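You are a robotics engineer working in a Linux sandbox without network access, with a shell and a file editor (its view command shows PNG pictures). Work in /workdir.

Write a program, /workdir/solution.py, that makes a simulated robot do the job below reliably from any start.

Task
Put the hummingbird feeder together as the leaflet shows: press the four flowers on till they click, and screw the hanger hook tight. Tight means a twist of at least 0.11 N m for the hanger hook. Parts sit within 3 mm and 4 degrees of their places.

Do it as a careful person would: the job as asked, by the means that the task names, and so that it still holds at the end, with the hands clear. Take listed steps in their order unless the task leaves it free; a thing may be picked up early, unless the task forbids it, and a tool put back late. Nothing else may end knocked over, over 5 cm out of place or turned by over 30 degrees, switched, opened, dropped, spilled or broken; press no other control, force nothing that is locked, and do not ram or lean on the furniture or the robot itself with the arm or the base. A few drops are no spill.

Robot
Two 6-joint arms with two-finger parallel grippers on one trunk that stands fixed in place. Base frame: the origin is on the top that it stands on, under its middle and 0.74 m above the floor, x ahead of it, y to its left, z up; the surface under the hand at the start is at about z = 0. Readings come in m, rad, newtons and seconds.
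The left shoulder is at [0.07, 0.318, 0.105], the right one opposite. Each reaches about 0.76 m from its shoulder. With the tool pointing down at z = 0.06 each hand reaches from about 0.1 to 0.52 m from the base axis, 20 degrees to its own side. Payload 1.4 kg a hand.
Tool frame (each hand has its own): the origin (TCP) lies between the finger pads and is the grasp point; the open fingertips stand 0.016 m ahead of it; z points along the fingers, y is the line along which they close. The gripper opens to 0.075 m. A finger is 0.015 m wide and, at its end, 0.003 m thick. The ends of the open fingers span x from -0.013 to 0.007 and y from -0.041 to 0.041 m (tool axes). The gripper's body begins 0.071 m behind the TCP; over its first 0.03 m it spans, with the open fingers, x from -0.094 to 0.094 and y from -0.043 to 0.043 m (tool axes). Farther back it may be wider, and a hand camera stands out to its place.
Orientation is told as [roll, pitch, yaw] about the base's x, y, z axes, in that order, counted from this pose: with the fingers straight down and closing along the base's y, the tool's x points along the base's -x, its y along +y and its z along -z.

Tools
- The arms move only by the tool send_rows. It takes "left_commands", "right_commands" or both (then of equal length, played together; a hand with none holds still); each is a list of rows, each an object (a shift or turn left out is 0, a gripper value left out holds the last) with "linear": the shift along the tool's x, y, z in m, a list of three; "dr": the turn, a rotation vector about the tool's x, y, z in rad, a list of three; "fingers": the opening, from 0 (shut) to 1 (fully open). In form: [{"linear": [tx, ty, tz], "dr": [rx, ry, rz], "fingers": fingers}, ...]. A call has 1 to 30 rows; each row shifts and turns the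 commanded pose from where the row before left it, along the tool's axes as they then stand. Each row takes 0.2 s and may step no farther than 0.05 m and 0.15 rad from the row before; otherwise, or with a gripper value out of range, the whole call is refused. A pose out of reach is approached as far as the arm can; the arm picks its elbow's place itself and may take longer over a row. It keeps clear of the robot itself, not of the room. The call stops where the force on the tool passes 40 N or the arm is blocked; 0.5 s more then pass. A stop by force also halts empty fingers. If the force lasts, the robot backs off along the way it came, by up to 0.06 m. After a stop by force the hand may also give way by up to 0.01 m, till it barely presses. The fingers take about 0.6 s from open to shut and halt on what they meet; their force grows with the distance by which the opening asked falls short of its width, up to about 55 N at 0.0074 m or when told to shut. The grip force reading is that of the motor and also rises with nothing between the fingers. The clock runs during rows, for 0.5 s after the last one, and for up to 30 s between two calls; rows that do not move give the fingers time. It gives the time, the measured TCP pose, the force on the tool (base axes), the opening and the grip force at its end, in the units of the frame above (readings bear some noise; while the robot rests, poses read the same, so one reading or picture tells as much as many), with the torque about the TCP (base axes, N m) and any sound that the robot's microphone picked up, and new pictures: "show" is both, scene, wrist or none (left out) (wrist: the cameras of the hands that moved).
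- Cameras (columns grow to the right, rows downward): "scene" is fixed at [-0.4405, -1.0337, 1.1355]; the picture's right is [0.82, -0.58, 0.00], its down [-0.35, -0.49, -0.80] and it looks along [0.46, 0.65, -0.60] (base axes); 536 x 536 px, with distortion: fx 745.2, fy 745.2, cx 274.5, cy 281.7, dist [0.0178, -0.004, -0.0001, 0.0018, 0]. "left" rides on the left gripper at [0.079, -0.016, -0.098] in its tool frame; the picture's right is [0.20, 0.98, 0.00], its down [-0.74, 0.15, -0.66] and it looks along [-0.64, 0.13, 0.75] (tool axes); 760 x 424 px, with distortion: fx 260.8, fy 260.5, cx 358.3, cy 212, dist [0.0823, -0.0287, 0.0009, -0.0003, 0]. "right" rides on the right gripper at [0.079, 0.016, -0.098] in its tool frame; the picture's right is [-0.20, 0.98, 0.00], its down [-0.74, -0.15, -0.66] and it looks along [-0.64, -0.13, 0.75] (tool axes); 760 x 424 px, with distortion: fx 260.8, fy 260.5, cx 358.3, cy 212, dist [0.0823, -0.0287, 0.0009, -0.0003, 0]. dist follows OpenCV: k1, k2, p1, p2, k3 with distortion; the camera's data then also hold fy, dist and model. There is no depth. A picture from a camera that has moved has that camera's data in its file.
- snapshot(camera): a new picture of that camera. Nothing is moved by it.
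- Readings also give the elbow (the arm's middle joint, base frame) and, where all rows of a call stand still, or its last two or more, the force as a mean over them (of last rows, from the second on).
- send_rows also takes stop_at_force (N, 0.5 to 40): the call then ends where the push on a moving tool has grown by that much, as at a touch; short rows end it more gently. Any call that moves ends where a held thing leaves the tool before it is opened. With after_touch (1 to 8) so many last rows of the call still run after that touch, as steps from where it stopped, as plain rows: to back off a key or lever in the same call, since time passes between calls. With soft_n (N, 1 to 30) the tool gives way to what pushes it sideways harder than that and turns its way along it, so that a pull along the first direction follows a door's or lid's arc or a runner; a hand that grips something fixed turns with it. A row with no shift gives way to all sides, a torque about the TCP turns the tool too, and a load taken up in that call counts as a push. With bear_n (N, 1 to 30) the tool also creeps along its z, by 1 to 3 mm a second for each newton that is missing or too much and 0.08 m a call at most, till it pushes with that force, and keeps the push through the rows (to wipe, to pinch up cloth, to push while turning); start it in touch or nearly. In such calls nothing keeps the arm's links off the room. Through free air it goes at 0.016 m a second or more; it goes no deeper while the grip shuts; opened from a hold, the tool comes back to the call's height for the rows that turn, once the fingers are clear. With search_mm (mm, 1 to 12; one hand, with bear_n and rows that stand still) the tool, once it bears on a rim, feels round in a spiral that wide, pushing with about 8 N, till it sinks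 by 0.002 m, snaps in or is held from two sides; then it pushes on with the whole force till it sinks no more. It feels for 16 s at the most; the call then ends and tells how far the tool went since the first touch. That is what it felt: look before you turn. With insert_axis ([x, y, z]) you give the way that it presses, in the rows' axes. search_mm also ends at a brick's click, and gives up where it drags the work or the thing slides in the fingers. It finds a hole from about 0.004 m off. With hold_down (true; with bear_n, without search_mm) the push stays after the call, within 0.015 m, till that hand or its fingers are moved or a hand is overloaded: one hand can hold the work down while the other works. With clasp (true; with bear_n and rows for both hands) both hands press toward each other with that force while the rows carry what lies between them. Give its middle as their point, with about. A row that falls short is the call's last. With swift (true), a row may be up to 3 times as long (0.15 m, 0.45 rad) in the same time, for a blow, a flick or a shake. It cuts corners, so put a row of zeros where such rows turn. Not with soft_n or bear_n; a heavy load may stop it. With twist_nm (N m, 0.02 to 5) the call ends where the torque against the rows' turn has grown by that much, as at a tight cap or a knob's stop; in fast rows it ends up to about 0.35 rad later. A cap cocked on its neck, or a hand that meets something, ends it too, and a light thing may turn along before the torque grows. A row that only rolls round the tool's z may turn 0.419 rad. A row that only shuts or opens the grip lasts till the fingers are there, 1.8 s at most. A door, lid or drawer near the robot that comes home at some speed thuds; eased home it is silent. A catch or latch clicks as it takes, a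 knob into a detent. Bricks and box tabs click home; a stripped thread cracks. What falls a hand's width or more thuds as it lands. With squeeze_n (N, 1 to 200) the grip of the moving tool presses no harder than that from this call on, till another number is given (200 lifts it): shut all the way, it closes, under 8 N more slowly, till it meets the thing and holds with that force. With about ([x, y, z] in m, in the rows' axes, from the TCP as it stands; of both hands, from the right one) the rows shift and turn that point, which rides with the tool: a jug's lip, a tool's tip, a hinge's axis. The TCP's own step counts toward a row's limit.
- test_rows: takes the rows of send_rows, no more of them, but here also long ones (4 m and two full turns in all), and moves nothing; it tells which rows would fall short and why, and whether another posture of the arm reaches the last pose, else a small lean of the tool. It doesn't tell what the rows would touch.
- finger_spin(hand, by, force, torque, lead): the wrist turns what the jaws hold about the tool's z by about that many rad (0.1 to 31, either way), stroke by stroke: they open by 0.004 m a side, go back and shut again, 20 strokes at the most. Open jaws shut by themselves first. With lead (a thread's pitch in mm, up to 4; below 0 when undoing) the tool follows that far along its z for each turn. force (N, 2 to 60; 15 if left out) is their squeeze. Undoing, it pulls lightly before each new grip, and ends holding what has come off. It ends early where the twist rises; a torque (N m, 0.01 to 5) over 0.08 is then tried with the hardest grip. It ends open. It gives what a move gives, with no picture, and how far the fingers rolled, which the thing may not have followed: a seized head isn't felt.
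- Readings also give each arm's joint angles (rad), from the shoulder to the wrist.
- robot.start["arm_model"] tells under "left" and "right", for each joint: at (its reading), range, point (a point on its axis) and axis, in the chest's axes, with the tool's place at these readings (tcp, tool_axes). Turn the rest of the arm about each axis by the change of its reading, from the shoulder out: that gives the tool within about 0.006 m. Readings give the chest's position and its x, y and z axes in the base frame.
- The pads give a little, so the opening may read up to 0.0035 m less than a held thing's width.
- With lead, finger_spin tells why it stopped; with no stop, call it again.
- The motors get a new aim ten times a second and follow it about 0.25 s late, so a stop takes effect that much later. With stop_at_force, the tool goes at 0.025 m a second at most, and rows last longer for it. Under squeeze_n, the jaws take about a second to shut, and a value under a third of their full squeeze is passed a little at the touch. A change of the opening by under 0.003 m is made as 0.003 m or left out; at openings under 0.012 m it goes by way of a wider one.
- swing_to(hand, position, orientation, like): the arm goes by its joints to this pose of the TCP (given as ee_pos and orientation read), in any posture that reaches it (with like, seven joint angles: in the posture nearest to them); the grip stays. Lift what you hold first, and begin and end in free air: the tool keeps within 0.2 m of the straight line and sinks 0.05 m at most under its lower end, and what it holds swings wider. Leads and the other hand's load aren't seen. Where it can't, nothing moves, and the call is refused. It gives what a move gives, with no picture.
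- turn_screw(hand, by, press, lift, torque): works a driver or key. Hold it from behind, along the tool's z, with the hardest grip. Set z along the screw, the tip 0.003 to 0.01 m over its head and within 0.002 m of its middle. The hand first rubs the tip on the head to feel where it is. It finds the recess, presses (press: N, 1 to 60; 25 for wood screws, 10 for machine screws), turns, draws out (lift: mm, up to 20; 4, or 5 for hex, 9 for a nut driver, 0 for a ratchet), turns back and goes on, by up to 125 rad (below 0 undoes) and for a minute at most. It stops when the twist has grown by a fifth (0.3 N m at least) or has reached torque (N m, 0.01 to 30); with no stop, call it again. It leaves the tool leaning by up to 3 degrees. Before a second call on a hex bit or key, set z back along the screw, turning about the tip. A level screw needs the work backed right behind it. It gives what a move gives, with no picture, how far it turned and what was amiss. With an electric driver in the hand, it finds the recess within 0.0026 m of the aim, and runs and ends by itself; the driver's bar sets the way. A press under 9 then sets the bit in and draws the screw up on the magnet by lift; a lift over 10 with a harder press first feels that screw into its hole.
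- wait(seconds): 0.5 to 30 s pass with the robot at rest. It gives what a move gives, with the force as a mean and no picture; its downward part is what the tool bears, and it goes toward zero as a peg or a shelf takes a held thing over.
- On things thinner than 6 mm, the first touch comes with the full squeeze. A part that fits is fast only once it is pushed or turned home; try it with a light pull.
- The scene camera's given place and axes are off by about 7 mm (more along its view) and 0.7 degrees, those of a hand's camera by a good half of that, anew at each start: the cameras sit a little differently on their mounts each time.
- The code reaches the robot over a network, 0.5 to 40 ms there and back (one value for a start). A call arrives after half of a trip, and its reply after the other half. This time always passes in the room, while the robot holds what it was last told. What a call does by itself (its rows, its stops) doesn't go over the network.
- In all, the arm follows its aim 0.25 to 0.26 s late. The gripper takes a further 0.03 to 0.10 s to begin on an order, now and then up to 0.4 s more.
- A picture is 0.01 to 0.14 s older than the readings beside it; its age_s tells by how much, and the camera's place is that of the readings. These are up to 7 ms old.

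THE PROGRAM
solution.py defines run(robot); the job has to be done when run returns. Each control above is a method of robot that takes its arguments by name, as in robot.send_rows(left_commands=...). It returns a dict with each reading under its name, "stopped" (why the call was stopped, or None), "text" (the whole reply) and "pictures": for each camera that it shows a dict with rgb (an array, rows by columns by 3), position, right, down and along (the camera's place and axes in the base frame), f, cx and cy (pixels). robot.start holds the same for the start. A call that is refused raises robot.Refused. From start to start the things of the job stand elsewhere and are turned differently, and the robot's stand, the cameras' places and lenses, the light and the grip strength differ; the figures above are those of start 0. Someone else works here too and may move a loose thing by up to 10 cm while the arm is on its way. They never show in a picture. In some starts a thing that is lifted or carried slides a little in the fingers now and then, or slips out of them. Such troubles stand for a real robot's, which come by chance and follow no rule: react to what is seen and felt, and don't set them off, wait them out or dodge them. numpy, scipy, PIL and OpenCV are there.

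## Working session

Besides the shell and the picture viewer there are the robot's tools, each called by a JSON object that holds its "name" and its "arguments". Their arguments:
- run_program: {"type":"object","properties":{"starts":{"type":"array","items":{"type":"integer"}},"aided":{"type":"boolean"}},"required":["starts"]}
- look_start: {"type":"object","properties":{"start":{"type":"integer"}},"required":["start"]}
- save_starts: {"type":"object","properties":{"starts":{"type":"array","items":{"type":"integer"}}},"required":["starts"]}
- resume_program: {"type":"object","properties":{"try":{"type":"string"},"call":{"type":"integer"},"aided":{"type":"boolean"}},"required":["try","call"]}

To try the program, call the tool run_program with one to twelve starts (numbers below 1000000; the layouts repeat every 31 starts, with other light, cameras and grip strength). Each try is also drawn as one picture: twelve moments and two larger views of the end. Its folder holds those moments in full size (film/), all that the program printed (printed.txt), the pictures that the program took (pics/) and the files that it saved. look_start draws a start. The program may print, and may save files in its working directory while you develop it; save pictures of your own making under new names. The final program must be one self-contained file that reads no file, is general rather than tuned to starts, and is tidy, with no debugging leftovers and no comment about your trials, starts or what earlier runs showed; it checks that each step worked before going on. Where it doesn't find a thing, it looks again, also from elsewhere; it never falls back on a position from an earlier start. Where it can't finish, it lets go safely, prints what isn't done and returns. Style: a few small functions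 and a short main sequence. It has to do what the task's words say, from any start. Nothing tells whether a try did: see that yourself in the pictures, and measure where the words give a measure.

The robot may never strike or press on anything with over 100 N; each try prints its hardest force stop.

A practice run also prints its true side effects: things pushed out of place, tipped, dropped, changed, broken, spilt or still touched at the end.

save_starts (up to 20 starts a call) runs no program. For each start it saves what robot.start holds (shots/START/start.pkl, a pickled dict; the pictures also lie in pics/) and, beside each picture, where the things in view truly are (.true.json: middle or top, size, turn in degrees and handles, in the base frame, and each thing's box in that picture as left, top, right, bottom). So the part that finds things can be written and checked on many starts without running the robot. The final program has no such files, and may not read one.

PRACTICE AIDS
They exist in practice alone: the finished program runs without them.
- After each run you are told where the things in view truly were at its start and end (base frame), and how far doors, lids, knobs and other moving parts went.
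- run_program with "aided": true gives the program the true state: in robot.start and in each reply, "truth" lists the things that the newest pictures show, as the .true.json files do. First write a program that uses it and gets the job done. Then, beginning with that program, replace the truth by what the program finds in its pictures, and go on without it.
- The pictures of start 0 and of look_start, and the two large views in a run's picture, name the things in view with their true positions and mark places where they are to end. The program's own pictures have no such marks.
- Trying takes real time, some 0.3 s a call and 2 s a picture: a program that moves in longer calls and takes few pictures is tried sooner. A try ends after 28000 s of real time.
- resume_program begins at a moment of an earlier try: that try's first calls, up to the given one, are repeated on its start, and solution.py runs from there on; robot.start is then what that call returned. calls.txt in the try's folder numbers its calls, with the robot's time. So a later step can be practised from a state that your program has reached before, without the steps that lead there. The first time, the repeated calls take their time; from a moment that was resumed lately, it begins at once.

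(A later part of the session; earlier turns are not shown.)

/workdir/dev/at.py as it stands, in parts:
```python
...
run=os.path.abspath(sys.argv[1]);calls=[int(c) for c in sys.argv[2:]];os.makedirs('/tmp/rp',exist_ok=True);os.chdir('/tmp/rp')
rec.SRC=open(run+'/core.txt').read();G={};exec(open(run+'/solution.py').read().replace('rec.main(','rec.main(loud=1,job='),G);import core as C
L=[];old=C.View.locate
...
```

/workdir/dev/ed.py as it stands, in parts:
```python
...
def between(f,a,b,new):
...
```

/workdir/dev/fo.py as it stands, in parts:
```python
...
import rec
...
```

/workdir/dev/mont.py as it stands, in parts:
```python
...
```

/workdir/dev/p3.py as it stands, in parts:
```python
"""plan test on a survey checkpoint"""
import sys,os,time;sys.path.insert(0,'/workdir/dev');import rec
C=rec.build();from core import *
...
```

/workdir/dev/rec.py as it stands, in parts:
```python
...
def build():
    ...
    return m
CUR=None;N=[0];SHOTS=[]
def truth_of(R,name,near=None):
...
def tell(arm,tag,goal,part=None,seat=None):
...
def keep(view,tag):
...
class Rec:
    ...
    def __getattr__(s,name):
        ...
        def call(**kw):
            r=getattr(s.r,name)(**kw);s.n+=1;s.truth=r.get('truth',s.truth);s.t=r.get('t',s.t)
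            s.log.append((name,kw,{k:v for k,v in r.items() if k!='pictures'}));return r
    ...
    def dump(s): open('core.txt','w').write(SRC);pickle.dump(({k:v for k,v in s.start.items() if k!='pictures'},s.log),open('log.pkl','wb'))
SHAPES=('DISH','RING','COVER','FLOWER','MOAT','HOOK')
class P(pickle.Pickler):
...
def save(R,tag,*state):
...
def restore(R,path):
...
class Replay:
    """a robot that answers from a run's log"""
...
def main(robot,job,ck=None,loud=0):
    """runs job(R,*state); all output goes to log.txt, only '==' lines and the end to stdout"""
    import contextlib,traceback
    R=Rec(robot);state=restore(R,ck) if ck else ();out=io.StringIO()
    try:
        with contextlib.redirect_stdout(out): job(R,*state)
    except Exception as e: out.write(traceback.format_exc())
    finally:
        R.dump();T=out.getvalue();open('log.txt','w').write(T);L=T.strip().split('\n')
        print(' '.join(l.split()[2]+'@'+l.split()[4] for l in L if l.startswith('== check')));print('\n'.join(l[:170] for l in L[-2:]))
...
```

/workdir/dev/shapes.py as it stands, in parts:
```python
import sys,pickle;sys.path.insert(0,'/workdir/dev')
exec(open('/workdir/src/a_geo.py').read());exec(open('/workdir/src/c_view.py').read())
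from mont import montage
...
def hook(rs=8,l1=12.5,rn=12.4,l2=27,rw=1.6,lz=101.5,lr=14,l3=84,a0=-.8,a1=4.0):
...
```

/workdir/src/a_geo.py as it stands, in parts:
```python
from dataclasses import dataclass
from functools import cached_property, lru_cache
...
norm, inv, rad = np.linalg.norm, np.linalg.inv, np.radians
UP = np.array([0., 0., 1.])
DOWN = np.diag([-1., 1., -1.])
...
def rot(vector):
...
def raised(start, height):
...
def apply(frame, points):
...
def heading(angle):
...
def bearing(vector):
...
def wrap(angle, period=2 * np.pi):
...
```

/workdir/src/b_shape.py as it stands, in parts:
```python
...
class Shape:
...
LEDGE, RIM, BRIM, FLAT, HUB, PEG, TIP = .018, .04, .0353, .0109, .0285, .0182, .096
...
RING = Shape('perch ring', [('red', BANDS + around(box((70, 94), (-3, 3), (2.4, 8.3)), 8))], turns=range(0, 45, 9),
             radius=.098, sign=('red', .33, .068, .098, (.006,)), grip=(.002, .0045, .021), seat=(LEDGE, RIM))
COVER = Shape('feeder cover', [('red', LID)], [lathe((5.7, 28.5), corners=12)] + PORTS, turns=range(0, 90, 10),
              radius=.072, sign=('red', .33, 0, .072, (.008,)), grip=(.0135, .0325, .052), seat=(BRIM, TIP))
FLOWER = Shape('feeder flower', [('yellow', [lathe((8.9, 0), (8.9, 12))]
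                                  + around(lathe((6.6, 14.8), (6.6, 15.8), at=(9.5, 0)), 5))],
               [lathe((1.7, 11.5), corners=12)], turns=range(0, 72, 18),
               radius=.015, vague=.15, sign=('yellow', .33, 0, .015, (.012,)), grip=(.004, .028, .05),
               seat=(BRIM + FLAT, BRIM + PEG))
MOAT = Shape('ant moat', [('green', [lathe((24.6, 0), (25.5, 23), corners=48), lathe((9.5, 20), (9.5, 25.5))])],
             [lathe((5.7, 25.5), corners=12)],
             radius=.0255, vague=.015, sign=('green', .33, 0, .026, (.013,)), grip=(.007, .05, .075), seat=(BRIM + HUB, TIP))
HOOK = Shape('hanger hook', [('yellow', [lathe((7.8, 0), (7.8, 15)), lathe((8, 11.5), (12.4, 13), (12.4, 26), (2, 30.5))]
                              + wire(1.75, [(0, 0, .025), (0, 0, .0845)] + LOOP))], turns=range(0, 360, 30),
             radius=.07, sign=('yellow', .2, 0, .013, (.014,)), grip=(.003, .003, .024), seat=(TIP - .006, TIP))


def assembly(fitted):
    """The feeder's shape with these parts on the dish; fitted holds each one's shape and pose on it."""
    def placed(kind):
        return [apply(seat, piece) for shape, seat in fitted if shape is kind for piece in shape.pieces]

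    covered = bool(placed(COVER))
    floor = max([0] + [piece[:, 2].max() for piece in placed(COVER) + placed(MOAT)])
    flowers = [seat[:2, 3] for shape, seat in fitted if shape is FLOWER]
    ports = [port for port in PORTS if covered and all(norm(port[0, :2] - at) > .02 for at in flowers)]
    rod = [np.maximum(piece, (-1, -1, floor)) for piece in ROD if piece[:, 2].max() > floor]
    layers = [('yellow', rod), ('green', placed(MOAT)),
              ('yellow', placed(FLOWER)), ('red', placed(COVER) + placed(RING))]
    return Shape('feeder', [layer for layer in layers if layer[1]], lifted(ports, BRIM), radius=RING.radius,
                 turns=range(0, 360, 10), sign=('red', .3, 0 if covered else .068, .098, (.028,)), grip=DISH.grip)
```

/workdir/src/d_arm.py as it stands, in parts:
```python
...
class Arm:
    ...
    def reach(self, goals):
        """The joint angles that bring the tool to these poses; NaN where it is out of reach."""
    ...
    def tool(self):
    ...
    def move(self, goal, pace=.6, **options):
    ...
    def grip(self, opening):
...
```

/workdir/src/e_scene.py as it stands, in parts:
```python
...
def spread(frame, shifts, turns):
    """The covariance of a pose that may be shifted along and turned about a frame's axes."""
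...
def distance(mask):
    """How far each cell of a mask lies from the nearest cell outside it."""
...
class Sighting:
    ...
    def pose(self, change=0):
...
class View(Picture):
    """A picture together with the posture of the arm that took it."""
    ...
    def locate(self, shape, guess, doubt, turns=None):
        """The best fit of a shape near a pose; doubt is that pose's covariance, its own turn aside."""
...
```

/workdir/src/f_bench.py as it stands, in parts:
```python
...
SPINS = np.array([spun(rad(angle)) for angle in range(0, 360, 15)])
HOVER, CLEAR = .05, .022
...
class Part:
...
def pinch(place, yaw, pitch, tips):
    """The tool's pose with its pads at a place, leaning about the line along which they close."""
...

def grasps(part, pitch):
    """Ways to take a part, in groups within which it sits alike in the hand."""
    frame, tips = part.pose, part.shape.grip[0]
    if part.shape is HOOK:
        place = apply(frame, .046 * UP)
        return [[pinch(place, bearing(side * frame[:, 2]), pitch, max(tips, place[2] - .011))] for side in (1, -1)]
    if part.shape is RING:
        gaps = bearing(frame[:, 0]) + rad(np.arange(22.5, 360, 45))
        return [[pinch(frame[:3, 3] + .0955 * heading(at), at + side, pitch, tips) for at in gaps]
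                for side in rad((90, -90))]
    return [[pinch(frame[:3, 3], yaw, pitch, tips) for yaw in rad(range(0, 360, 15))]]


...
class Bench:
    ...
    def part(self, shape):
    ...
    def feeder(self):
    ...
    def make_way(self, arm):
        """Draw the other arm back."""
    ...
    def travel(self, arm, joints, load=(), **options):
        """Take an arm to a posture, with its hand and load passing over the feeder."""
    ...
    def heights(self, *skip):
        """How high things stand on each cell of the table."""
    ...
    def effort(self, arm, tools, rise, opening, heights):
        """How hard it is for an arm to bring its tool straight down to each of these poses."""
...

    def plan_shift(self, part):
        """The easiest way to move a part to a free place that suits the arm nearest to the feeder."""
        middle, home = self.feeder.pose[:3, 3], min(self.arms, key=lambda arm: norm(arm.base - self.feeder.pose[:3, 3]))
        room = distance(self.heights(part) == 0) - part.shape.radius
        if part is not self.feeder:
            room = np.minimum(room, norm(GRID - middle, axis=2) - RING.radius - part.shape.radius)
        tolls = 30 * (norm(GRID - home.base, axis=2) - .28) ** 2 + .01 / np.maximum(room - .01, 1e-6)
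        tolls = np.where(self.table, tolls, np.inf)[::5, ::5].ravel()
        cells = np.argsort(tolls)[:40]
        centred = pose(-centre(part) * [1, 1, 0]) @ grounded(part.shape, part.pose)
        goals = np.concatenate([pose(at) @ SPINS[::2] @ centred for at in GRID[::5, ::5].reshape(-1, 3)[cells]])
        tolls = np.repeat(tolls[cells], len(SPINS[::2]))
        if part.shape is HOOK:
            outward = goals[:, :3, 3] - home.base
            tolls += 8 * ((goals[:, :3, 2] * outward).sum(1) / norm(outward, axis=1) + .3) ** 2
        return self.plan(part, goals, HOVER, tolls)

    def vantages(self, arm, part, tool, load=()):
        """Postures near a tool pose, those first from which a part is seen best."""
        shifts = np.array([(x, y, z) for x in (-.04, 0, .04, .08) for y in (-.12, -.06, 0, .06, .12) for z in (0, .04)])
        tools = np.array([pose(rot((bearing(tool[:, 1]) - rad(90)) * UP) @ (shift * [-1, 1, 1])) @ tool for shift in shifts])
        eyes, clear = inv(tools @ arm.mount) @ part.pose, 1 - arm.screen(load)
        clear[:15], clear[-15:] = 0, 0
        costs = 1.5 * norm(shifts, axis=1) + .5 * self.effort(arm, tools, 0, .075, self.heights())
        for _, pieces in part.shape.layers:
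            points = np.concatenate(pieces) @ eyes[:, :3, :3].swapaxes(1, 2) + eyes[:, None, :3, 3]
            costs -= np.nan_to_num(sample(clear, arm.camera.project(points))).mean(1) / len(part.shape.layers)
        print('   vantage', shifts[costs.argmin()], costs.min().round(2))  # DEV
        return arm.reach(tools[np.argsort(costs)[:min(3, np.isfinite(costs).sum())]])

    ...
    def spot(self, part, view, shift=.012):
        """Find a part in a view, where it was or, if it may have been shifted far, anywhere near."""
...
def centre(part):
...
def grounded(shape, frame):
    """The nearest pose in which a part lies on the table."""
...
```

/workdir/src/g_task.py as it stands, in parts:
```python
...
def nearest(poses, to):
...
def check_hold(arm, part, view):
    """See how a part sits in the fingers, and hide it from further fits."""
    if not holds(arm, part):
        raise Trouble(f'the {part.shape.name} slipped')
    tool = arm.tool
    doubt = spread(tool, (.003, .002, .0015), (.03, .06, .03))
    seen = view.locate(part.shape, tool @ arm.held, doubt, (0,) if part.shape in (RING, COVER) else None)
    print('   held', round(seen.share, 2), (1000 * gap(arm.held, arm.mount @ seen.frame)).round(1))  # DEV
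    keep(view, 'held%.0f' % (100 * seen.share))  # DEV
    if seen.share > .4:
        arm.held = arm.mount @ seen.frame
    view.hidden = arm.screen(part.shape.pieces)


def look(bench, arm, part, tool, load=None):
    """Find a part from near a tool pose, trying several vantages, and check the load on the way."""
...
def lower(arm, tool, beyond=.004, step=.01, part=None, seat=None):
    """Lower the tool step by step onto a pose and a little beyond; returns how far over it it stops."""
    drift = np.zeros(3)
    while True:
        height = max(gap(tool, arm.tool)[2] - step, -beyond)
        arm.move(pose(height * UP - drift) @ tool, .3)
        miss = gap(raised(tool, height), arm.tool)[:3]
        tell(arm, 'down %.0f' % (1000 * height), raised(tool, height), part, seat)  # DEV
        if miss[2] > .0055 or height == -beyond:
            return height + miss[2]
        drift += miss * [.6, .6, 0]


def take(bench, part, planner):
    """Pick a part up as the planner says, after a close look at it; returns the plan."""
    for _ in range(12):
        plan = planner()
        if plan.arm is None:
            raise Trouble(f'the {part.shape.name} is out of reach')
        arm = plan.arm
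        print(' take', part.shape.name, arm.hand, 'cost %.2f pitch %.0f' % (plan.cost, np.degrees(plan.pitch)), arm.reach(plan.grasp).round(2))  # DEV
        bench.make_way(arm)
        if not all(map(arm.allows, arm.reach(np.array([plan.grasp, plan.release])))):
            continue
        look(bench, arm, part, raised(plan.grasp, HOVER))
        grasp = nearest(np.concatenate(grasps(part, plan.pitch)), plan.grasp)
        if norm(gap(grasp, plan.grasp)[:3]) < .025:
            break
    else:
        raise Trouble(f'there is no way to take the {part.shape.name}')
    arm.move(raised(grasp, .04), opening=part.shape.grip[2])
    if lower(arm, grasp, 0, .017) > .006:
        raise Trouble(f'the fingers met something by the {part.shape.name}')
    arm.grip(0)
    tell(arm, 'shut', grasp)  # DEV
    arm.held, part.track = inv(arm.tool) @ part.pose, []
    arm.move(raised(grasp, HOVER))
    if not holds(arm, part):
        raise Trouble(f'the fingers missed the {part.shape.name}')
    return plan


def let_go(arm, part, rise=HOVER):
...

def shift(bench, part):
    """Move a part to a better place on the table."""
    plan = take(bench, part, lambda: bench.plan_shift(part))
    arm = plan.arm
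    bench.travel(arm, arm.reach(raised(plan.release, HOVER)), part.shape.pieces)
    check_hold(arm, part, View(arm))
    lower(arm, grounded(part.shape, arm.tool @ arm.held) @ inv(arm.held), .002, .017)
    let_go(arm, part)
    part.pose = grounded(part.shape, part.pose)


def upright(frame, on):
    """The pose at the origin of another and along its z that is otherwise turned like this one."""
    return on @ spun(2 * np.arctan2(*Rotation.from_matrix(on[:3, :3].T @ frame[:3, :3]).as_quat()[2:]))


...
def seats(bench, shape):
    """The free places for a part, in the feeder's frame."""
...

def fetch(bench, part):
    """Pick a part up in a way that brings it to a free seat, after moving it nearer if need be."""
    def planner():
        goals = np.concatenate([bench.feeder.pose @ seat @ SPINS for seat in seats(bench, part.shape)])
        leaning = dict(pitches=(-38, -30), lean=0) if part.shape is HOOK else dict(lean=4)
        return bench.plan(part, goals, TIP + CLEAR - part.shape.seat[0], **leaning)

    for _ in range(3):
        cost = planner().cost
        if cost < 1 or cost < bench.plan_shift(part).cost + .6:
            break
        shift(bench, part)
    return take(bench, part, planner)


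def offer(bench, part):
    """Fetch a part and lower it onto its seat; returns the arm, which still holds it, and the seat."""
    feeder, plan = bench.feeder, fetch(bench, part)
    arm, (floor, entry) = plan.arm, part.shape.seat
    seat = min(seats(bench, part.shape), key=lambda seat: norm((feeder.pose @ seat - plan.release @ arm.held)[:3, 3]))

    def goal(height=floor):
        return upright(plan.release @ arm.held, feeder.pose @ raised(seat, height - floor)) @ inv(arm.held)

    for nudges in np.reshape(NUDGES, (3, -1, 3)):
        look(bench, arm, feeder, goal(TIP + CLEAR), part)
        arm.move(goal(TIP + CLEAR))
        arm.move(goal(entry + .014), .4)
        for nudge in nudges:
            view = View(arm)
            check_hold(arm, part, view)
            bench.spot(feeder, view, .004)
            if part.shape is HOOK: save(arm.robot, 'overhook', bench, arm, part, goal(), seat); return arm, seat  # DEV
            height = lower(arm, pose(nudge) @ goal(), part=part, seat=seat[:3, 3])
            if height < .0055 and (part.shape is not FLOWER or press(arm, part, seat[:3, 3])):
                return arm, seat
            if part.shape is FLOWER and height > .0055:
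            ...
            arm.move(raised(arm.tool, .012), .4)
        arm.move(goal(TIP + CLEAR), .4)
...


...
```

```bash
cd /workdir && cat > /tmp/e.py <<'E'
import sys;sys.path.insert(0,'/workdir/dev');from ed import *
between('g_task.py',"    drift = np.zeros(3)\n","def take(","""    drift, start = np.zeros(3), gap(tool, arm.tool)[2]
    for height in np.linspace(start, -beyond, 2 + int(max(start + beyond, 0) / step))[1:]:
        arm.move(pose(height * UP - drift) @ tool, .3)
        miss = gap(raised(tool, height), arm.tool)[:3]
        tell(arm, 'down %.0f' % (1000 * height), raised(tool, height), part, seat)  # DEV
        if miss[2] > .0055:
            break
        drift += miss * [.6, .6, 0]
    return height + miss[2]


""")
sub('/workdir/dev/rec.py',"            r=getattr(s.r,name)(**kw);","            if len(s.log)>LIMIT[0]: raise KeyboardInterrupt('call limit')\n            r=getattr(s.r,name)(**kw);")
sub('/workdir/dev/rec.py',"CUR=None;","CUR=None;LIMIT=[1100];")
sub('/workdir/dev/rec.py',"except Exception as e: out.write","except BaseException as e: out.write")
E
python /tmp/e.py; cat dev/p3.py; cat > dev/p4.py <<'E'
from fo import *
R=rec.Rec(rec.Replay('/workdir/runs/014_start1'));B,=rec.restore(R,'/workdir/runs/014_start1/ck_p2.pkl')
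arm=B.arms[0];print(arm.limits.round(2));hook=B.part(HOOK);H=B.heights(hook)
def lay(r,az,rel):
    c=arm.base+r*heading(az);d=heading(az+rel);return pose(c-.046*d+.012*UP,np.c_[np.cross(UP,d),UP,d])
print('grasp reachability: rows r, cols angle of nut->loop from outward')
for pitch in (-38,-30,-20):
    print(pitch)
    for r in (.2,.25,.3,.35,.4,.45,.5):
        s=''
        for rel in range(-180,180,15):
            p=Part(HOOK,lay(r,0,rad(rel)),[]);g=grasps(p,rad(pitch))
            o=[]
            for t in g:
                t=t[0];held=inv(t)@p.pose
                if held[2,2]<0: c=B.effort(arm,t[None],HOVER,.024,0*H)[0];s+='%4.1f '%c if np.isfinite(c) else '  .  '
        print(r,s)
    p=Part(HOOK,lay(.3,0,rad(90)),[]);held=[inv(t[0])@p.pose for t in grasps(p,rad(pitch))];held=[h for h in held if h[2,2]<0][0];print(held.round(3))
    for r in (.2,.25,.3,.35,.4,.45,.5,.55):
        T=pose(arm.base+r*heading(0)+.09*UP)@SPINS@inv(held);c=B.effort(arm,T,.03,.024,0*H)
        o=np.argsort(wrap(np.arctan2(T[:,1,2],T[:,0,2])));print('place',r,' '.join('%d:%.1f'%(np.degrees(bearing(T[k,:,2])),c[k]) for k in o if np.isfinite(c[k])))
E
cd dev && python p4.py
```

```text
"""plan test on a survey checkpoint"""
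import sys,os,time;sys.path.insert(0,'/workdir/dev');import rec
C=rec.build();from core import *
os.chdir('/tmp/rp');R=rec.Rec(rec.Replay('/workdir/runs/010_start1'));B=Bench(R);B.survey();rec.report(B)
Arm.allows=lambda s,j:True
for p in B.parts:
    t=time.time();pl=B.plan_shift(p);print(p.shape.name,pl.arm.hand,round(pl.cost,2),np.degrees(pl.pitch),pl.release[:3,3].round(2),round(time.time()-t,1))
p=B.part(HOOK);pl=B.plan(p,B.feeder.pose@pose((0,0,.09))@SPINS,.03,pitches=(-38,-30),lean=0);print(pl.cost,pl.pitch,p.pose.round(2))
a=B.arms[0];a.follow=lambda path,**k:print(np.c_[a.model(np.array(path))[0][:,:3,3],np.array(path)].round(2)[::3])
B.travel(a,a.reach(pinch(np.array([.4,0,0]),-1,0,.05)))
[[-2.58  3.02]
 [-1.54  2.06]
 [ 0.03  3.05]
 [-1.54  1.54]
 [ 0.03  3.11]
 [-2.06  2.06]]
grasp reachability: rows r, cols angle of nut->loop from outward
-38
0.2   .    .   0.6  0.2  0.1  0.1  0.1  0.1  0.2  0.4   .    .    .    .    .   0.4  0.2  0.1  0.1  0.1  0.1  0.1  0.3   .  
0.25   .    .    .   0.2  0.1  0.1  0.1  0.1  0.3   .    .    .    .    .    .    .   0.3  0.1  0.1  0.1  0.1  0.2   .    .  
0.3   .    .    .   0.5  0.1  0.1  0.1  0.2   .    .    .    .    .    .    .    .    .   0.2  0.1  0.1  0.1  0.3   .    .  
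0.35   .    .    .    .   0.2  0.1  0.1  0.5   .    .    .    .    .    .    .    .    .   0.5  0.1  0.1  0.2   .    .    .  
0.4   .    .    .    .   0.2  0.1  0.2   .    .    .    .    .    .    .    .    .    .    .   0.2  0.1  0.2   .    .    .  
0.45   .    .    .    .   0.2  0.2   .    .    .    .    .    .    .    .    .    .    .    .    .   0.2  0.2   .    .    .  
0.5   .    .    .    .   0.3   .    .    .    .    .    .    .    .    .    .    .    .    .    .    .   0.3   .    .    .  
[[ 0.     0.616 -0.788  0.033]
 [ 1.     0.     0.     0.   ]
 [-0.    -0.788 -0.616  0.038]
 [ 0.     0.     0.     1.   ]]
place 0.2 -45:0.2 -30:0.1 -14:0.1 0:0.1 15:0.1 29:0.1 44:0.1
place 0.25 -60:0.2 -45:0.1 -30:0.1 -14:0.1 0:0.1 15:0.1 29:0.1 44:0.1 60:0.2
place 0.3 -60:0.1 -45:0.1 -30:0.1 -14:0.1 0:0.1 15:0.1 29:0.1 44:0.1 60:0.1
place 0.35 -75:0.5 -60:0.1 -45:0.1 -30:0.0 -14:0.0 0:0.0 15:0.0 29:0.0 44:0.0 60:0.1 74:0.4
place 0.4 -60:0.1 -45:0.0 -30:0.0 -14:0.0 0:0.0 15:0.0 29:0.0 44:0.0 60:0.1 74:0.6
place 0.45 -60:0.1 -45:0.0 -30:0.0 -14:0.0 0:0.0 15:0.0 29:0.0 44:0.0 60:0.1
place 0.5 -60:0.1 -45:0.1 -30:0.0 -14:0.0 0:0.0 15:0.0 29:0.0 44:0.1 60:0.1
place 0.55 -45:0.1 -30:0.1 -14:0.0 0:0.0 15:0.0 29:0.1 44:0.1
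-30
0.2   .    .    .   0.2  0.1  0.1  0.1  0.1  0.1  0.2  0.2  0.3  0.4  0.3  0.2  0.2  0.1  0.1  0.1  0.1  0.1  0.2   .    .  
0.25   .    .    .   0.3  0.1  0.1  0.1  0.1  0.2  0.3   .    .    .    .    .   0.3  0.2  0.1  0.1  0.1  0.1  0.2   .    .  
0.3   .    .    .    .   0.1  0.1  0.1  0.1  0.3   .    .    .    .    .    .    .   0.3  0.1  0.1  0.1  0.1  0.5   .    .  
0.35   .    .    .    .   0.2  0.1  0.1  0.2   .    .    .    .    .    .    .    .    .   0.2  0.1  0.1  0.2   .    .    .  
0.4   .    .    .    .   0.2  0.1  0.2   .    .    .    .    .    .    .    .    .    .    .   0.2  0.1  0.2   .    .    .  
0.45   .    .    .    .   0.3  0.2  0.4   .    .    .    .    .    .    .    .    .    .    .   0.4  0.2  0.2   .    .    .  
0.5   .    .    .    .   0.3   .    .    .    .    .    .    .    .    .    .    .    .    .    .    .   0.3   .    .    .  
[[ 0.     0.5   -0.866  0.037]
 [ 1.     0.     0.     0.   ]
 [ 0.    -0.866 -0.5    0.033]
 [ 0.     0.     0.     1.   ]]
place 0.2 -45:0.2 -30:0.1 -14:0.2 0:0.2 15:0.2 29:0.1 44:0.2
place 0.25 -60:0.2 -45:0.1 -30:0.1 -14:0.1 0:0.1 15:0.1 29:0.1 44:0.1 60:0.2
place 0.3 -60:0.1 -45:0.1 -30:0.1 -14:0.1 0:0.1 15:0.1 29:0.1 44:0.1 60:0.1
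place 0.35 -60:0.1 -45:0.1 -30:0.0 -14:0.0 0:0.1 15:0.0 29:0.0 44:0.1 60:0.1
place 0.4 -60:0.1 -45:0.0 -30:0.0 -14:0.0 0:0.0 15:0.0 29:0.0 44:0.0 60:0.1
place 0.45 -60:0.1 -45:0.0 -30:0.0 -14:0.0 0:0.0 15:0.0 29:0.0 44:0.0 60:0.1
place 0.5 -60:0.1 -45:0.1 -30:0.0 -14:0.0 0:0.0 15:0.0 29:0.0 44:0.1 60:0.1
place 0.55 -60:0.2 -45:0.1 -30:0.0 -14:0.0 0:0.0 15:0.0 29:0.0 44:0.1 60:0.2
-20
0.2   .    .    .   0.3  0.1  0.1  0.1  0.1  0.1  0.1  0.1  0.1  0.1  0.1  0.1  0.1  0.1  0.1  0.1  0.1  0.1  0.2   .    .  
0.25   .    .    .    .   0.2  0.1  0.1  0.1  0.1  0.1  0.1  0.2  0.2  0.2  0.1  0.1  0.1  0.1  0.1  0.1  0.1  0.4   .    .  
0.3   .    .    .    .   0.2  0.1  0.1  0.1  0.1  0.2  0.3   .    .    .   0.3  0.2  0.1  0.1  0.1  0.1  0.2   .    .    .  
0.35   .    .    .    .   0.2  0.1  0.1  0.1  0.2   .    .    .    .    .    .    .   0.2  0.1  0.1  0.1  0.2   .    .    .  
0.4   .    .    .    .   0.2  0.2  0.2  0.3   .    .    .    .    .    .    .    .    .   0.3  0.2  0.1  0.2   .    .    .  
0.45   .    .    .    .   0.3  0.2  0.3   .    .    .    .    .    .    .    .    .    .    .   0.3  0.2  0.3   .    .    .  
0.5   .    .    .    .   0.4   .    .    .    .    .    .    .    .    .    .    .    .    .    .    .   0.3   .    .    .  
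[[ 0.     0.342 -0.94   0.041]
 [ 1.     0.     0.     0.   ]
 [ 0.    -0.94  -0.342  0.025]
 [ 0.     0.     0.     1.   ]]
place 0.2 -45:0.4 -30:0.2 -14:0.2 0:0.4 15:0.2 29:0.2 45:0.3
place 0.25 -45:0.1 -30:0.1 -14:0.2 0:0.2 15:0.2 29:0.1 45:0.1 60:0.4
place 0.3 -60:0.1 -45:0.1 -30:0.1 -14:0.1 0:0.1 15:0.1 29:0.1 45:0.1 60:0.1
place 0.35 -60:0.1 -45:0.1 -30:0.1 -14:0.1 0:0.1 15:0.1 29:0.1 45:0.1 60:0.1
place 0.4 -60:0.1 -45:0.1 -30:0.0 -14:0.0 0:0.0 15:0.0 29:0.0 45:0.1 60:0.1
place 0.45 -60:0.1 -45:0.0 -30:0.0 -14:0.0 0:0.0 15:0.0 29:0.0 45:0.0 60:0.1
place 0.5 -60:0.1 -45:0.1 -30:0.0 -14:0.0 0:0.0 15:0.0 29:0.0 45:0.1 60:0.1
place 0.55 -60:0.1 -45:0.1 -30:0.0 -14:0.0 0:0.0 15:0.0 29:0.0 45:0.1 60:0.1
```

```bash
cd /workdir && python dev/at.py runs/014_start1 233 2>&1 | tail -2; cat > dev/p5.py <<'E'
from fo import *
R=rec.Rec(rec.Replay('/workdir/runs/014_start1'));L=rec.restore(R,'/workdir/runs/014_start1/ck_233.pkl');B=L['bench']
arm=B.arms[0];hook=B.part(HOOK);H=B.heights(hook);print(hook.pose.round(3),np.degrees(bearing(hook.pose[:,2])-bearing(centre(hook)-arm.base)))
for pitch in (-38,-30):
    for t in grasps(hook,rad(pitch)):
        print(pitch,B.effort(arm,t[0][None],HOVER,.024,H),arm.reach(t[0]).round(2),arm.reach(raised(t[0],.05)).round(2))
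        T=B.feeder.pose@pose(.09*UP)@SPINS@inv(hook.pose)@t[0];print(B.effort(arm,T,.028,.024,H).round(1))
E
cd dev && python p5.py
```

```text
                                                 ^
SyntaxError: positional argument follows keyword argumentTraceback (most recent call last):
  File "/workdir/dev/p5.py", line 2, in <module>
    R=rec.Rec(rec.Replay('/workdir/runs/014_start1'));L=rec.restore(R,'/workdir/runs/014_start1/ck_233.pkl');B=L['bench']
                                                        ~~~~~~~~~~~^^^^^^^^^^^^^^^^^^^^^^^^^^^^^^^^^^^^^^^^^
  File "/workdir/dev/rec.py", line 69, in restore
    u=U(open(path,'rb'));u.robot=R;R.n,state=u.load();return state
        ~~~~^^^^^^^^^^^
FileNotFoundError: [Errno 2] No such file or directory: '/workdir/runs/014_start1/ck_233.pkl'
```

```bash
cd /workdir && sed -i "s/.read().replace('rec.main(','rec.main(loud=1,job='),G)/.read(),G)/" dev/at.py && python dev/at.py runs/014_start1 233 2>&1 | tail -2; cd dev && python p5.py
```

```text
saved 233 ['self', 'aim', 'path', 'pace', 'steps', 'motion', 'effort', 'marks', 'shares', 'lead', 'last', 'joints', 'goal', 'arm', 'part', 'rise', 'bench', 'plan', 'cost', 'B']
[[-0.317 -0.097 -0.943  0.412]
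 [-0.942  0.151  0.301  0.105]
 [ 0.114  0.984 -0.139  0.023]
 [ 0.     0.     0.     1.   ]] 192.96845989713808
-38 [inf] [nan nan nan nan nan nan] [nan nan nan nan nan nan]
[12.5 42.3 42.4  inf  inf  inf  inf  inf  inf  inf  inf  inf  inf  inf  inf  inf  inf  0.2  0.1  0.   0.1  0.1  0.1  0.1]
-38 [inf] [nan nan nan nan nan nan] [nan nan nan nan nan nan]
[inf inf inf inf inf inf inf inf inf inf inf inf inf inf inf inf inf inf inf inf inf inf inf inf]
-30 [inf] [nan nan nan nan nan nan] [nan nan nan nan nan nan]
[13.  44.1 36.9  inf  inf  inf  inf  inf  inf  inf  inf  inf  inf  inf  inf  inf  inf  0.2  0.1  0.1  0.1  0.1  0.1  0.1]
-30 [inf] [nan nan nan nan nan nan] [nan nan nan nan nan nan]
[inf inf inf inf inf inf inf inf inf inf inf inf inf inf inf inf inf inf inf inf inf inf inf inf]
```

```bash
cd /workdir && cat > /tmp/e.py <<'E'
import sys;sys.path.insert(0,'/workdir/dev');from ed import *
sub('b_shape.py',"layers = [('yellow', rod), ('green', placed(MOAT)),","layers = [('yellow', placed(HOOK) or rod), ('green', placed(MOAT)),")
sub('g_task.py',"(0,) if part.shape in (RING, COVER) else None)","None if part.shape is FLOWER else (0,))")
E
python /tmp/e.py; cat > solution.py <<'E'
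import sys; sys.path.insert(0,'/workdir/dev')
import rec
C=rec.build();from core import *
rec.LIMIT[0]=150
def tr(R): 
    h=rec.truth_of(R,'hanger hook');d=rec.truth_of(R,'nectar dish')
    return (h and (h['centre'],h['yaw'],h['tilt'],h['foot_top_z'][0]),d and (d['centre'][:2],d['yaw'],d['tilt']))
def fork(top,yaw,lean=0):
    axes=rot(yaw*UP)@DOWN@rot((0,-lean,0));return pose(top-axes@(-.044,0,-.071),axes)
def job(R,B,arm,part,g0,seat):
    feeder=B.feeder;feeder.shape=assembly(B.fitted)
    def goal(h): return upright(g0@arm.held,feeder.pose@pose(h*UP))@inv(arm.held)
    v=View(arm);check_hold(arm,part,v);B.spot(feeder,v,.004)
    lower(arm,goal(.094),.004,.01,part=part,seat=seat[:3,3])
    v=View(arm);check_hold(arm,part,v);B.spot(feeder,v,.004);print(gap(feeder.pose,arm.tool@arm.held).round(4),tr(R))
    arm.grip(.075);arm.move(arm.tool@pose((0,0,-.07)));print(tr(R))
    v=View(arm);s=v.locate(HOOK,feeder.pose@pose(.094*UP),spread(np.eye(4),[.003]*3,[.03]*3));keep(v,'stand');print(s.share,s.pose().round(3),tr(R))
    B.parts.remove(part);B.fitted.append((HOOK,upright(inv(feeder.pose)@s.pose(),pose(.094*UP))));feeder.shape=assembly(B.fitted)
    arm=min(B.arms,key=lambda a:norm(a.base-feeder.pose[:3,3]));B.make_way(arm)
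    out=bearing(feeder.pose[:3,3]-arm.base);print(apply(inv(arm.end),arm.points[5]),arm.axes[5]@arm.end[:3,:3])
    for lean in (0,.25,.5):
        t=fork(apply(feeder.pose,.33*UP),out,lean)
        if np.isfinite(arm.reach(t)).all(): break
    print('lean',lean)
    v=look(B,arm,feeder,t)
    arm.move(fork(apply(feeder.pose,.25*UP),out));v=View(arm);B.spot(feeder,v,.004)
    s=v.locate(HOOK,feeder.pose@B.fitted[-1][1],spread(np.eye(4),[.003]*3,[.03]*3));keep(v,'stand');print(s.share,s.pose().round(3),tr(R))
    rec.save(R,'above',B,arm,s.pose())
def run(robot):
    rec.main(robot,job,'/workdir/runs/014_start%d/ck_overhook.pkl'%(29 if robot.start['t']<290 else 22))
E
```

```text
(no output)
```

{"name": "resume_program", "arguments": {"try": "014_start29", "call": 194, "aided": true}}

```text
start 29: the program ran to its end; ended at 314 s after 28 calls; force stops 0; side effects: hf hanger is still touched; picture: runs/016_start29/film.png
truly, at the start (base frame, m): nectar dish middle [0.307, -0.22, 0.048], turned 62.0 degrees; perch ring middle [0.308, 0.002, 0.006], turned -87.0 degrees; feeder cover middle [0.411, -0.469, 0.015], turned 3.0 degrees; ant moat middle [0.065, -0.089, 0.013], turned -171.0 degrees; feeder flower middle [0.148, -0.248, 0.008], turned -89.0 degrees; feeder flower middle [0.174, -0.451, 0.008], turned 106.0 degrees; feeder flower middle [0.103, -0.536, 0.008], turned 165.0 degrees; feeder flower middle [0.294, -0.484, 0.008], turned 34.0 degrees; hanger hook middle [0.367, 0.19, 0.011], turned -42.0 degrees; yellow plant label middle [0.391, 0.35, 0.03], turned -90.0 degrees; pink plant label middle [0.389, 0.39, 0.03], turned -90.0 degrees; purple pot middle [0.302, 0.362, 0.037], turned -90.0 degrees; hook block middle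 [0.416, 0.186, 0.01], turned -102.0 degrees; purple plant label middle [0.389, 0.43, 0.03], turned -90.0 degrees; label stand middle [0.39, 0.41, 0.011], turned -90.0 degrees; blue plant label middle [0.389, 0.47, 0.03], turned -90.0 degrees
truly, at the end (base frame, m): nectar dish middle [0.257, -0.184, 0.048], turned 61.0 degrees; perch ring middle [0.257, -0.184, 0.024], turned -83.0 degrees; feeder cover middle [0.257, -0.183, 0.05], turned 36.0 degrees; ant moat middle [0.257, -0.184, 0.077], turned 58.0 degrees; feeder flower middle [0.148, -0.248, 0.008], turned -89.0 degrees; feeder flower middle [0.174, -0.451, 0.008], turned 106.0 degrees; feeder flower middle [0.103, -0.536, 0.008], turned 165.0 degrees; feeder flower middle [0.294, -0.484, 0.008], turned 34.0 degrees; hanger hook middle [0.085, 0.035, 0.009], turned 146.0 degrees; blue pot middle [0.215, 0.362, 0.037], turned -90.0 degrees; purple pot middle [0.302, 0.362, 0.037], turned -90.0 degrees; pink pot middle [0.215, 0.45, 0.037], turned -90.0 degrees; yellow pot middle [0.302, 0.45, 0.037], turned -90.0 degrees; yellow plant label middle [0.391, 0.35, 0.03], turned -90.0 degrees; pink plant label middle [0.389, 0.39, 0.03], turned -90.0 degrees; purple plant label middle [0.389, 0.43, 0.03], turned -90.0 degrees

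    raise Trouble(f'the {part.shape.name} is not where it was')
core.Trouble: the feeder is not where it was
```

```bash
cd /workdir; cut -c1-200 runs/016_start29/log.txt; ls runs/016_start29/pics/*.png | tail -5
```

```text
   held 0.86 [-0.2  0.2  0.6 20.  13.3 17.6]
   spot feeder 0.0 0.56 [-1.2  0.2 -0.9]
  [198 285s] down 5 e[-1.1  3.5 -9.9] 1.8d f[0 1 4] w2.9 | true z 90 tilt 1 off [-1  9] dish [0.255, -0.177] t0
  [199 286s] down -4 e[-0.2 -1.4 -1.7] 0.8d f[-1  2  6] w2.9 | true z 90 tilt 1 off [-1 11] dish [0.257, -0.183] t0
   held 0.88 [  0.6   0.    0.2  51.9 -13.2  31.1]
   spot feeder 0.65 0.65 [-1.8 -5.4  0.2]
[ 0.0013  0.0053  0.0875 -0.0092  0.0015 -2.6207] (([0.256, -0.173, 0.149], 42.0, 1, 0.09), ([0.257, -0.183], 61.0, 0))
(([0.099, 0.024, 0.014], 154.0, 89, -0.005), ([0.257, -0.184], 61.0, 0))
0.05371900826446281 [[ 0.986  0.166 -0.007  0.25 ]
 [-0.166  0.986 -0.003 -0.187]
 [ 0.006  0.004  1.     0.092]
 [ 0.     0.     0.     1.   ]] (None, ([0.257, -0.184], 61.0, 0))
[-0.04406501  0.00001326 -0.13105619] [-0.00000282 -0.00001994  1.        ]
lean 0.5
   vantage [0.04 0.12 0.  ] -0.54
   spot feeder 0.5 0.5 [ 1.9 -1.9  0.9]
   spot feeder 0.28 0.38 [-0.5 -1.1  2.4]
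   spot feeder 0.29 0.29 [ 1.4 -1.8  0.8]
Traceback (most recent call last):
  File "/workdir/dev/rec.py", line 93, in main
    with contextlib.redirect_stdout(out): job(R,*state)
                                          ~~~^^^^^^^^^^
  File "solution.py", line 25, in job
    v=look(B,arm,feeder,t)
  File "/tmp/core_94011.py", line 997, in look
    raise Trouble(f'the {part.shape.name} is not where it was')
core.Trouble: the feeder is not where it was
runs/016_start29/pics/234_left.png
runs/016_start29/pics/238_left.png
runs/016_start29/pics/245_right.png
runs/016_start29/pics/249_right.png
runs/016_start29/pics/255_right.png
```

```bash
cd /workdir && cat > dev/p4.py <<'E'
from fo import *
R=rec.Rec(rec.Replay('/workdir/runs/014_start1'));B,=rec.restore(R,'/workdir/runs/014_start1/ck_p2.pkl')
arm=B.arms[0];hook=B.part(HOOK);H=B.heights(hook)
def lay(r,az,rel):
    c=arm.base+r*heading(az);d=heading(az+rel);return pose(c-.046*d+.012*UP,np.c_[np.cross(UP,d),UP,d])
for pitch in (-35,35):
    print(pitch)
    for r in (.2,.3,.4,.5,.55,.6,.65):
        s=''
        for rel in range(0,195,15):
            p=Part(HOOK,lay(r,0,rad(rel)),[]);g=grasps(p,rad(pitch))
            for t in g:
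                t=t[0];held=inv(t)@p.pose
                if held[2,2]<0: c=B.effort(arm,t[None],HOVER,.024,0*H)[0];s+='%4.1f '%c if np.isfinite(c) else '  .  '
        print(r,s)
    p=Part(HOOK,lay(.3,0,rad(90)),[]);held=[inv(t[0])@p.pose for t in grasps(p,rad(pitch))];held=[h for h in held if h[2,2]<0][0]
    for r in (.2,.25,.3,.35,.4,.45,.5):
        T=pose(arm.base+r*heading(0))@SPINS@inv(held);c=B.effort(arm,T,.1,.024,0*H)
        o=np.argsort(wrap(np.arctan2(T[:,1,2],T[:,0,2])));print('place',r,' '.join('%d:%.1f'%(np.degrees(bearing(T[k,:,2])),c[k]) for k in o if np.isfinite(c[k])))
print('max r for a tool height and lean')
for z in (.14,.165,.2,.22,.25):
    print(z,[(l,max([0]+[round(r,2) for r in np.arange(.15,.7,.01) if np.isfinite(arm.reach(pose(arm.base+r*heading(0)+z*UP,DOWN@rot((0,-rad(l),0))))).all()])) for l in (0,10,20,30)])
E
cd dev && python p4.py
```

```text
-35
0.2   .    .    .   0.3  0.1  0.1  0.1  0.1  0.1  0.2  0.5   .    .  
0.3   .    .    .    .    .   0.2  0.1  0.1  0.1  0.3   .    .    .  
0.4   .    .    .    .    .    .   0.2  0.1  0.2   .    .    .    .  
0.5   .    .    .    .    .    .    .    .   0.3   .    .    .    .  
0.55   .    .    .    .    .    .    .    .    .    .    .    .    .  
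0.6   .    .    .    .    .    .    .    .    .    .    .    .    .  
0.65   .    .    .    .    .    .    .    .    .    .    .    .    .  
place 0.2 -60:0.4 -45:0.1 -30:0.2 -14:0.2 0:0.3 15:0.2 29:0.2 44:0.1 60:0.4
place 0.25 -60:0.1 -45:0.1 -30:0.1 -14:0.2 0:0.2 15:0.2 29:0.1 44:0.1 60:0.1
place 0.3 -75:0.4 -60:0.1 -45:0.1 -30:0.1 -14:0.1 0:0.1 15:0.1 29:0.1 44:0.1 60:0.1 74:0.3
place 0.35 -75:0.3 -60:0.1 -45:0.1 -30:0.0 -14:0.0 0:0.1 15:0.0 29:0.0 44:0.0 60:0.1 74:0.3
place 0.4 -75:0.3 -60:0.1 -45:0.0 -30:0.0 -14:0.0 0:0.0 15:0.0 29:0.0 44:0.0 60:0.1 74:0.3
place 0.45 -60:0.1 -45:0.1 -30:0.0 -14:0.0 0:0.0 15:0.0 29:0.0 44:0.1 60:0.1 74:0.6
place 0.5 -60:0.1 -45:0.1 -30:0.0 -14:0.0 0:0.0 15:0.0 29:0.0 44:0.1 60:0.1
35
0.2   .    .    .    .    .    .   0.4  0.1  0.1  0.1  0.1  0.1  0.1 
0.3   .    .    .    .    .    .   0.2  0.1  0.1  0.1  0.0  0.0  0.0 
0.4   .    .    .    .    .    .   0.2  0.1  0.1  0.1  0.0  0.0  0.0 
0.5   .    .    .    .    .    .    .   0.3  0.1  0.1  0.1  0.0  0.0 
0.55   .    .    .    .    .    .    .    .    .   0.1  0.1  0.1  0.1 
0.6   .    .    .    .    .    .    .    .    .    .    .   0.2  0.1 
0.65   .    .    .    .    .    .    .    .    .    .    .    .    .  
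place 0.2 -60:0.2 -45:0.1 -30:0.3 29:0.3 45:0.2 60:0.2
place 0.25 -75:0.3 -60:0.1 -45:0.1 45:0.2 60:0.1 74:0.3
place 0.3 -75:0.2 -60:0.1 -45:0.2 45:0.3 60:0.1 74:0.2
place 0.35 -75:0.2 -60:0.1 60:0.1 74:0.2
place 0.4 -75:0.2 -60:0.2 60:0.2 74:0.2
place 0.45 -60:0.2 60:0.2 74:0.3
place 0.5 
max r for a tool height and lean
0.14 [(0, 0.35), (10, 0.43), (20, 0.49), (30, 0.54)]
0.165 [(0, 0.29), (10, 0.4), (20, 0.47), (30, 0.52)]
0.2 [(0, 0), (10, 0.33), (20, 0.44), (30, 0.5)]
0.22 [(0, 0), (10, 0), (20, 0.41), (30, 0.48)]
0.25 [(0, 0), (10, 0), (20, 0.33), (30, 0.45)]
```

```bash
cd /workdir && cat > /tmp/e.py <<'E'
import sys;sys.path.insert(0,'/workdir/dev');from ed import *
sub('a_geo.py',"from dataclasses import dataclass","from dataclasses import dataclass, replace")
sub('b_shape.py',"grip=(.003, .003, .024), seat=(TIP - .006, TIP))\n","grip=(.003, .003, .024), seat=(TIP - .002, TIP))\nSTANDING = replace(HOOK, radius=.016, sign=('yellow', .2, 0, .012, (.012, .024)), grip=(.033, .003, .06))\n")
sub('/workdir/dev/rec.py',"'MOAT','HOOK')","'MOAT','HOOK','STANDING')")
sub('f_bench.py',"""        place = apply(frame, .046 * UP)
        return [[pinch(place, bearing(side * frame[:, 2]), pitch, max(tips, place[2] - .011))] for side in (1, -1)]
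""","""        place = apply(frame, .06 * UP)
        return [[pinch(place, bearing(side * frame[:, 2]), pitch, max(tips, place[2] - .011))] for side in (-1, 1)]
    if part.shape is STANDING:
        return [[fork(apply(frame, .12 * UP), bearing(side * frame[:, 0]))] for side in (1, -1)]
""")
sub('f_bench.py',"def grasps(part, pitch):",'''def fork(top, yaw):
    """The tool's pose pointing down, with the middle of its palm, where it rolls, at a place."""
    axes = rot(yaw * UP) @ DOWN
    return pose(top - axes @ (-.044, 0, -.071), axes)


def grasps(part, pitch):''')
between('f_bench.py',"    def plan_shift(self, part):","    def vantages(",'''    def homes(self):
        """The arms that have the feeder within easy reach, or else the nearest one."""
        ranges = [norm(arm.base - self.feeder.pose[:3, 3]) for arm in self.arms]
        return [arm for arm, far in zip(self.arms, ranges) if far <= max(min(ranges), .345)]

    def plan_shift(self, part, stand=False):
        """The easiest way to move a part to a free place that suits an arm near the feeder."""
        radius, bases = STANDING.radius if stand else part.shape.radius, [arm.base for arm in self.homes()]
        room = distance(self.heights(part) == 0)
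        if part is not self.feeder:
            room = np.minimum(room, norm(GRID - self.feeder.pose[:3, 3], axis=2) - RING.radius)
        places, room = GRID[::7, ::7][self.table[::7, ::7]], room[::7, ::7][self.table[::7, ::7]]
        tolls = np.array([30 * (norm(places - base, axis=1) - .28) ** 2 for base in bases])
        tolls += .01 / np.maximum(room - radius - .01, 1e-6)
        cells = np.argsort(tolls.min(0))[:60]
        centred = np.eye(4) if stand else pose(-centre(part) * [1, 1, 0]) @ grounded(part.shape, part.pose)
        goals = np.concatenate([pose(place) @ SPINS @ centred for place in places[cells]])
        tolls = np.repeat(tolls[:, cells], len(SPINS), axis=1)
        if stand:
            return self.plan(part, goals, HOVER, tolls.min(0), (33,), 0)
        if part.shape is HOOK:
            outward = goals[:, :3, 3] - np.array(bases)[:, None]
            tolls += 3 * np.maximum((goals[:, :3, 2] * outward).sum(2) / norm(outward, axis=2) + .7, 0) ** 2
        return self.plan(part, goals, HOVER, tolls.min(0))

''')
between('g_task.py',"def shift(bench, part):","def upright(",'''def set_down(bench, part, plan):
    """Carry the held part to the place on the table that the plan names."""
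    arm = plan.arm
    bench.travel(arm, arm.reach(raised(plan.release, HOVER)), part.shape.pieces)
    check_hold(arm, part, View(arm))
    lower(arm, grounded(part.shape, arm.tool @ arm.held) @ inv(arm.held), .003, .017, part)
    let_go(arm, part, HOVER + .05 * (part.shape is STANDING))
    part.pose = grounded(part.shape, part.pose)


def shift(bench, part):
    """Move a part to a better place on the table."""
    set_down(bench, part, take(bench, part, lambda: bench.plan_shift(part)))


def stand(bench, hook):
    """Stand the lying hook up on the table, so that it can be taken from above."""
    plan = fetch(bench, hook, lambda: bench.plan_shift(hook, stand=True))
    hook.shape = STANDING
    set_down(bench, hook, plan)


''')
between('g_task.py',"def fetch(bench, part):","    for _ in range(3):\n        cost",'''def fetch(bench, part, planner):
    """Pick a part up as the planner says, after moving it nearer if need be."""
''')
sub('g_task.py',"""    feeder, plan = bench.feeder, fetch(bench, part)
""","""    def planner():
        goals = np.concatenate([feeder.pose @ seat @ SPINS for seat in seats(bench, part.shape)])
        return bench.plan(part, goals, TIP + CLEAR - part.shape.seat[0], lean=4)

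    feeder = bench.feeder
    plan = fetch(bench, part, planner)
""")
sub('g_task.py',"    arm.held, part.track","    arm.held, part.track")
sub('g_task.py',"            if part.shape is HOOK: save(arm.robot, 'overhook', bench, arm, part, goal(), seat); return arm, seat  # DEV\n","")
E
python /tmp/e.py; cat > solution.py <<'E'
import sys; sys.path.insert(0,'/workdir/dev')
import rec
C=rec.build();from core import *
rec.LIMIT[0]=150
def tr(R): 
    h=rec.truth_of(R,'hanger hook');d=rec.truth_of(R,'nectar dish')
    return (h and (h['centre'],h['yaw'],h['tilt'],h['foot_top_z'][0]),d and (d['centre'][:2],d['yaw'],d['tilt']))
def job(R,B):
    B.feeder.shape=assembly(B.fitted);hook=B.part(HOOK)
    stand(B,hook);print(tr(R),hook.pose.round(3));rec.save(R,'stood',B)
    plan=B.plan(hook,B.feeder.pose@pose(.094*UP)@SPINS,.02,pitches=(0,));arm=plan.arm;print(plan.cost,arm.hand);B.make_way(arm)
    look(B,arm,hook,raised(plan.grasp,.11))
    g=nearest(np.concatenate(grasps(hook,0)),plan.grasp)
    arm.move(raised(g,.03));v=View(arm);B.spot(hook,v,.004);print(tr(R),hook.pose.round(3))
    rec.save(R,'over',B,arm,g)
def run(robot):
    t=robot.start['t'];rec.main(robot,job,'/workdir/runs/014_start%d/ck_p2.pkl'%{243:29,234:22,260:1}[round(t)])
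E
cat > dev/p5.py <<'E'
from fo import *
import time
for s in (1,22,29):
    R=rec.Rec(rec.Replay(f'/workdir/runs/014_start{s}'));B,=rec.restore(R,f'/workdir/runs/014_start{s}/ck_p2.pkl');h=B.part(HOOK)
    for st in (True,False):
        t=time.time();p=B.plan_shift(h,st);print(s,st,p.cost,p.arm and (p.arm.hand,np.degrees(p.pitch),(p.release@inv(p.grasp)@h.pose)[:3,2:].T.round(2).tolist()),round(time.time()-t,1))
E
cd dev; python p5.py
```

```text
1 True 1.71457576674767 ('left', 33.0, [[-0.0, -0.0, 1.0], [0.33, 0.16, -0.0]]) 0.4
1 False 0.38282803983139085 ('left', 0.0, [[-0.87, 0.49, -0.06], [0.38, 0.14, 0.01]]) 0.5
22 True inf None 0.3
22 False 1.4905055223152215 ('left', 20.0, [[-0.61, 0.79, -0.12], [0.28, 0.32, 0.01]]) 0.7
29 True 0.7837776440102876 ('right', 33.0, [[-0.0, 0.0, 1.0], [0.33, -0.37, 0.0]]) 0.6
29 False 1.5596481061788061 ('right', 29.999999999999996, [[-0.88, 0.48, -0.03], [0.41, -0.42, 0.01]]) 2.8
```

{"name": "resume_program", "arguments": {"try": "014_start29", "call": 168, "aided": true}}

```text
start 29: the program ran to its end; ended at 297 s after 33 calls; force stops 0; side effects: none; picture: runs/017_start29/film.png
truly, at the start (base frame, m): nectar dish middle [0.307, -0.22, 0.048], turned 62.0 degrees; perch ring middle [0.308, 0.002, 0.006], turned -87.0 degrees; feeder cover middle [0.411, -0.469, 0.015], turned 3.0 degrees; ant moat middle [0.065, -0.089, 0.013], turned -171.0 degrees; feeder flower middle [0.148, -0.248, 0.008], turned -89.0 degrees; feeder flower middle [0.174, -0.451, 0.008], turned 106.0 degrees; feeder flower middle [0.103, -0.536, 0.008], turned 165.0 degrees; feeder flower middle [0.294, -0.484, 0.008], turned 34.0 degrees; hanger hook middle [0.367, 0.19, 0.011], turned -42.0 degrees; yellow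 plant label middle [0.391, 0.35, 0.03], turned -90.0 degrees; pink plant label middle [0.389, 0.39, 0.03], turned -90.0 degrees; purple pot middle [0.302, 0.362, 0.037], turned -90.0 degrees; hook block middle [0.416, 0.186, 0.01], turned -102.0 degrees; purple plant label middle [0.389, 0.43, 0.03], turned -90.0 degrees; label stand middle [0.39, 0.41, 0.011], turned -90.0 degrees; blue plant label middle [0.389, 0.47, 0.03], turned -90.0 degrees
truly, at the end (base frame, m): nectar dish middle [0.255, -0.177, 0.048], turned 61.0 degrees; perch ring middle [0.256, -0.178, 0.024], turned -83.0 degrees; feeder cover middle [0.256, -0.177, 0.05], turned 36.0 degrees; ant moat middle [0.255, -0.177, 0.077], turned 59.0 degrees; feeder flower middle [0.148, -0.248, 0.008], turned -89.0 degrees; feeder flower middle [0.174, -0.451, 0.008], turned 106.0 degrees; feeder flower middle [0.103, -0.536, 0.008], turned 165.0 degrees; feeder flower middle [0.296, -0.492, 0.008], turned 13.0 degrees; hanger hook middle [0.344, -0.363, 0.059], turned 173.0 degrees; blue pot middle [0.215, 0.362, 0.037], turned -90.0 degrees; purple pot middle [0.302, 0.362, 0.037], turned -90.0 degrees; yellow pot middle [0.302, 0.45, 0.037], turned -90.0 degrees; yellow plant label middle [0.391, 0.35, 0.03], turned -90.0 degrees; pink plant label middle [0.389, 0.39, 0.03], turned -90.0 degrees; purple plant label middle [0.389, 0.43, 0.03], turned -90.0 degrees; blue plant label middle [0.389, 0.47, 0.03], turned -90.0 degrees
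stood@192 over@201
 [ 0.     0.     0.     1.   ]]
== checkpoint over call 201 t 297 cpu 2 real 64
```

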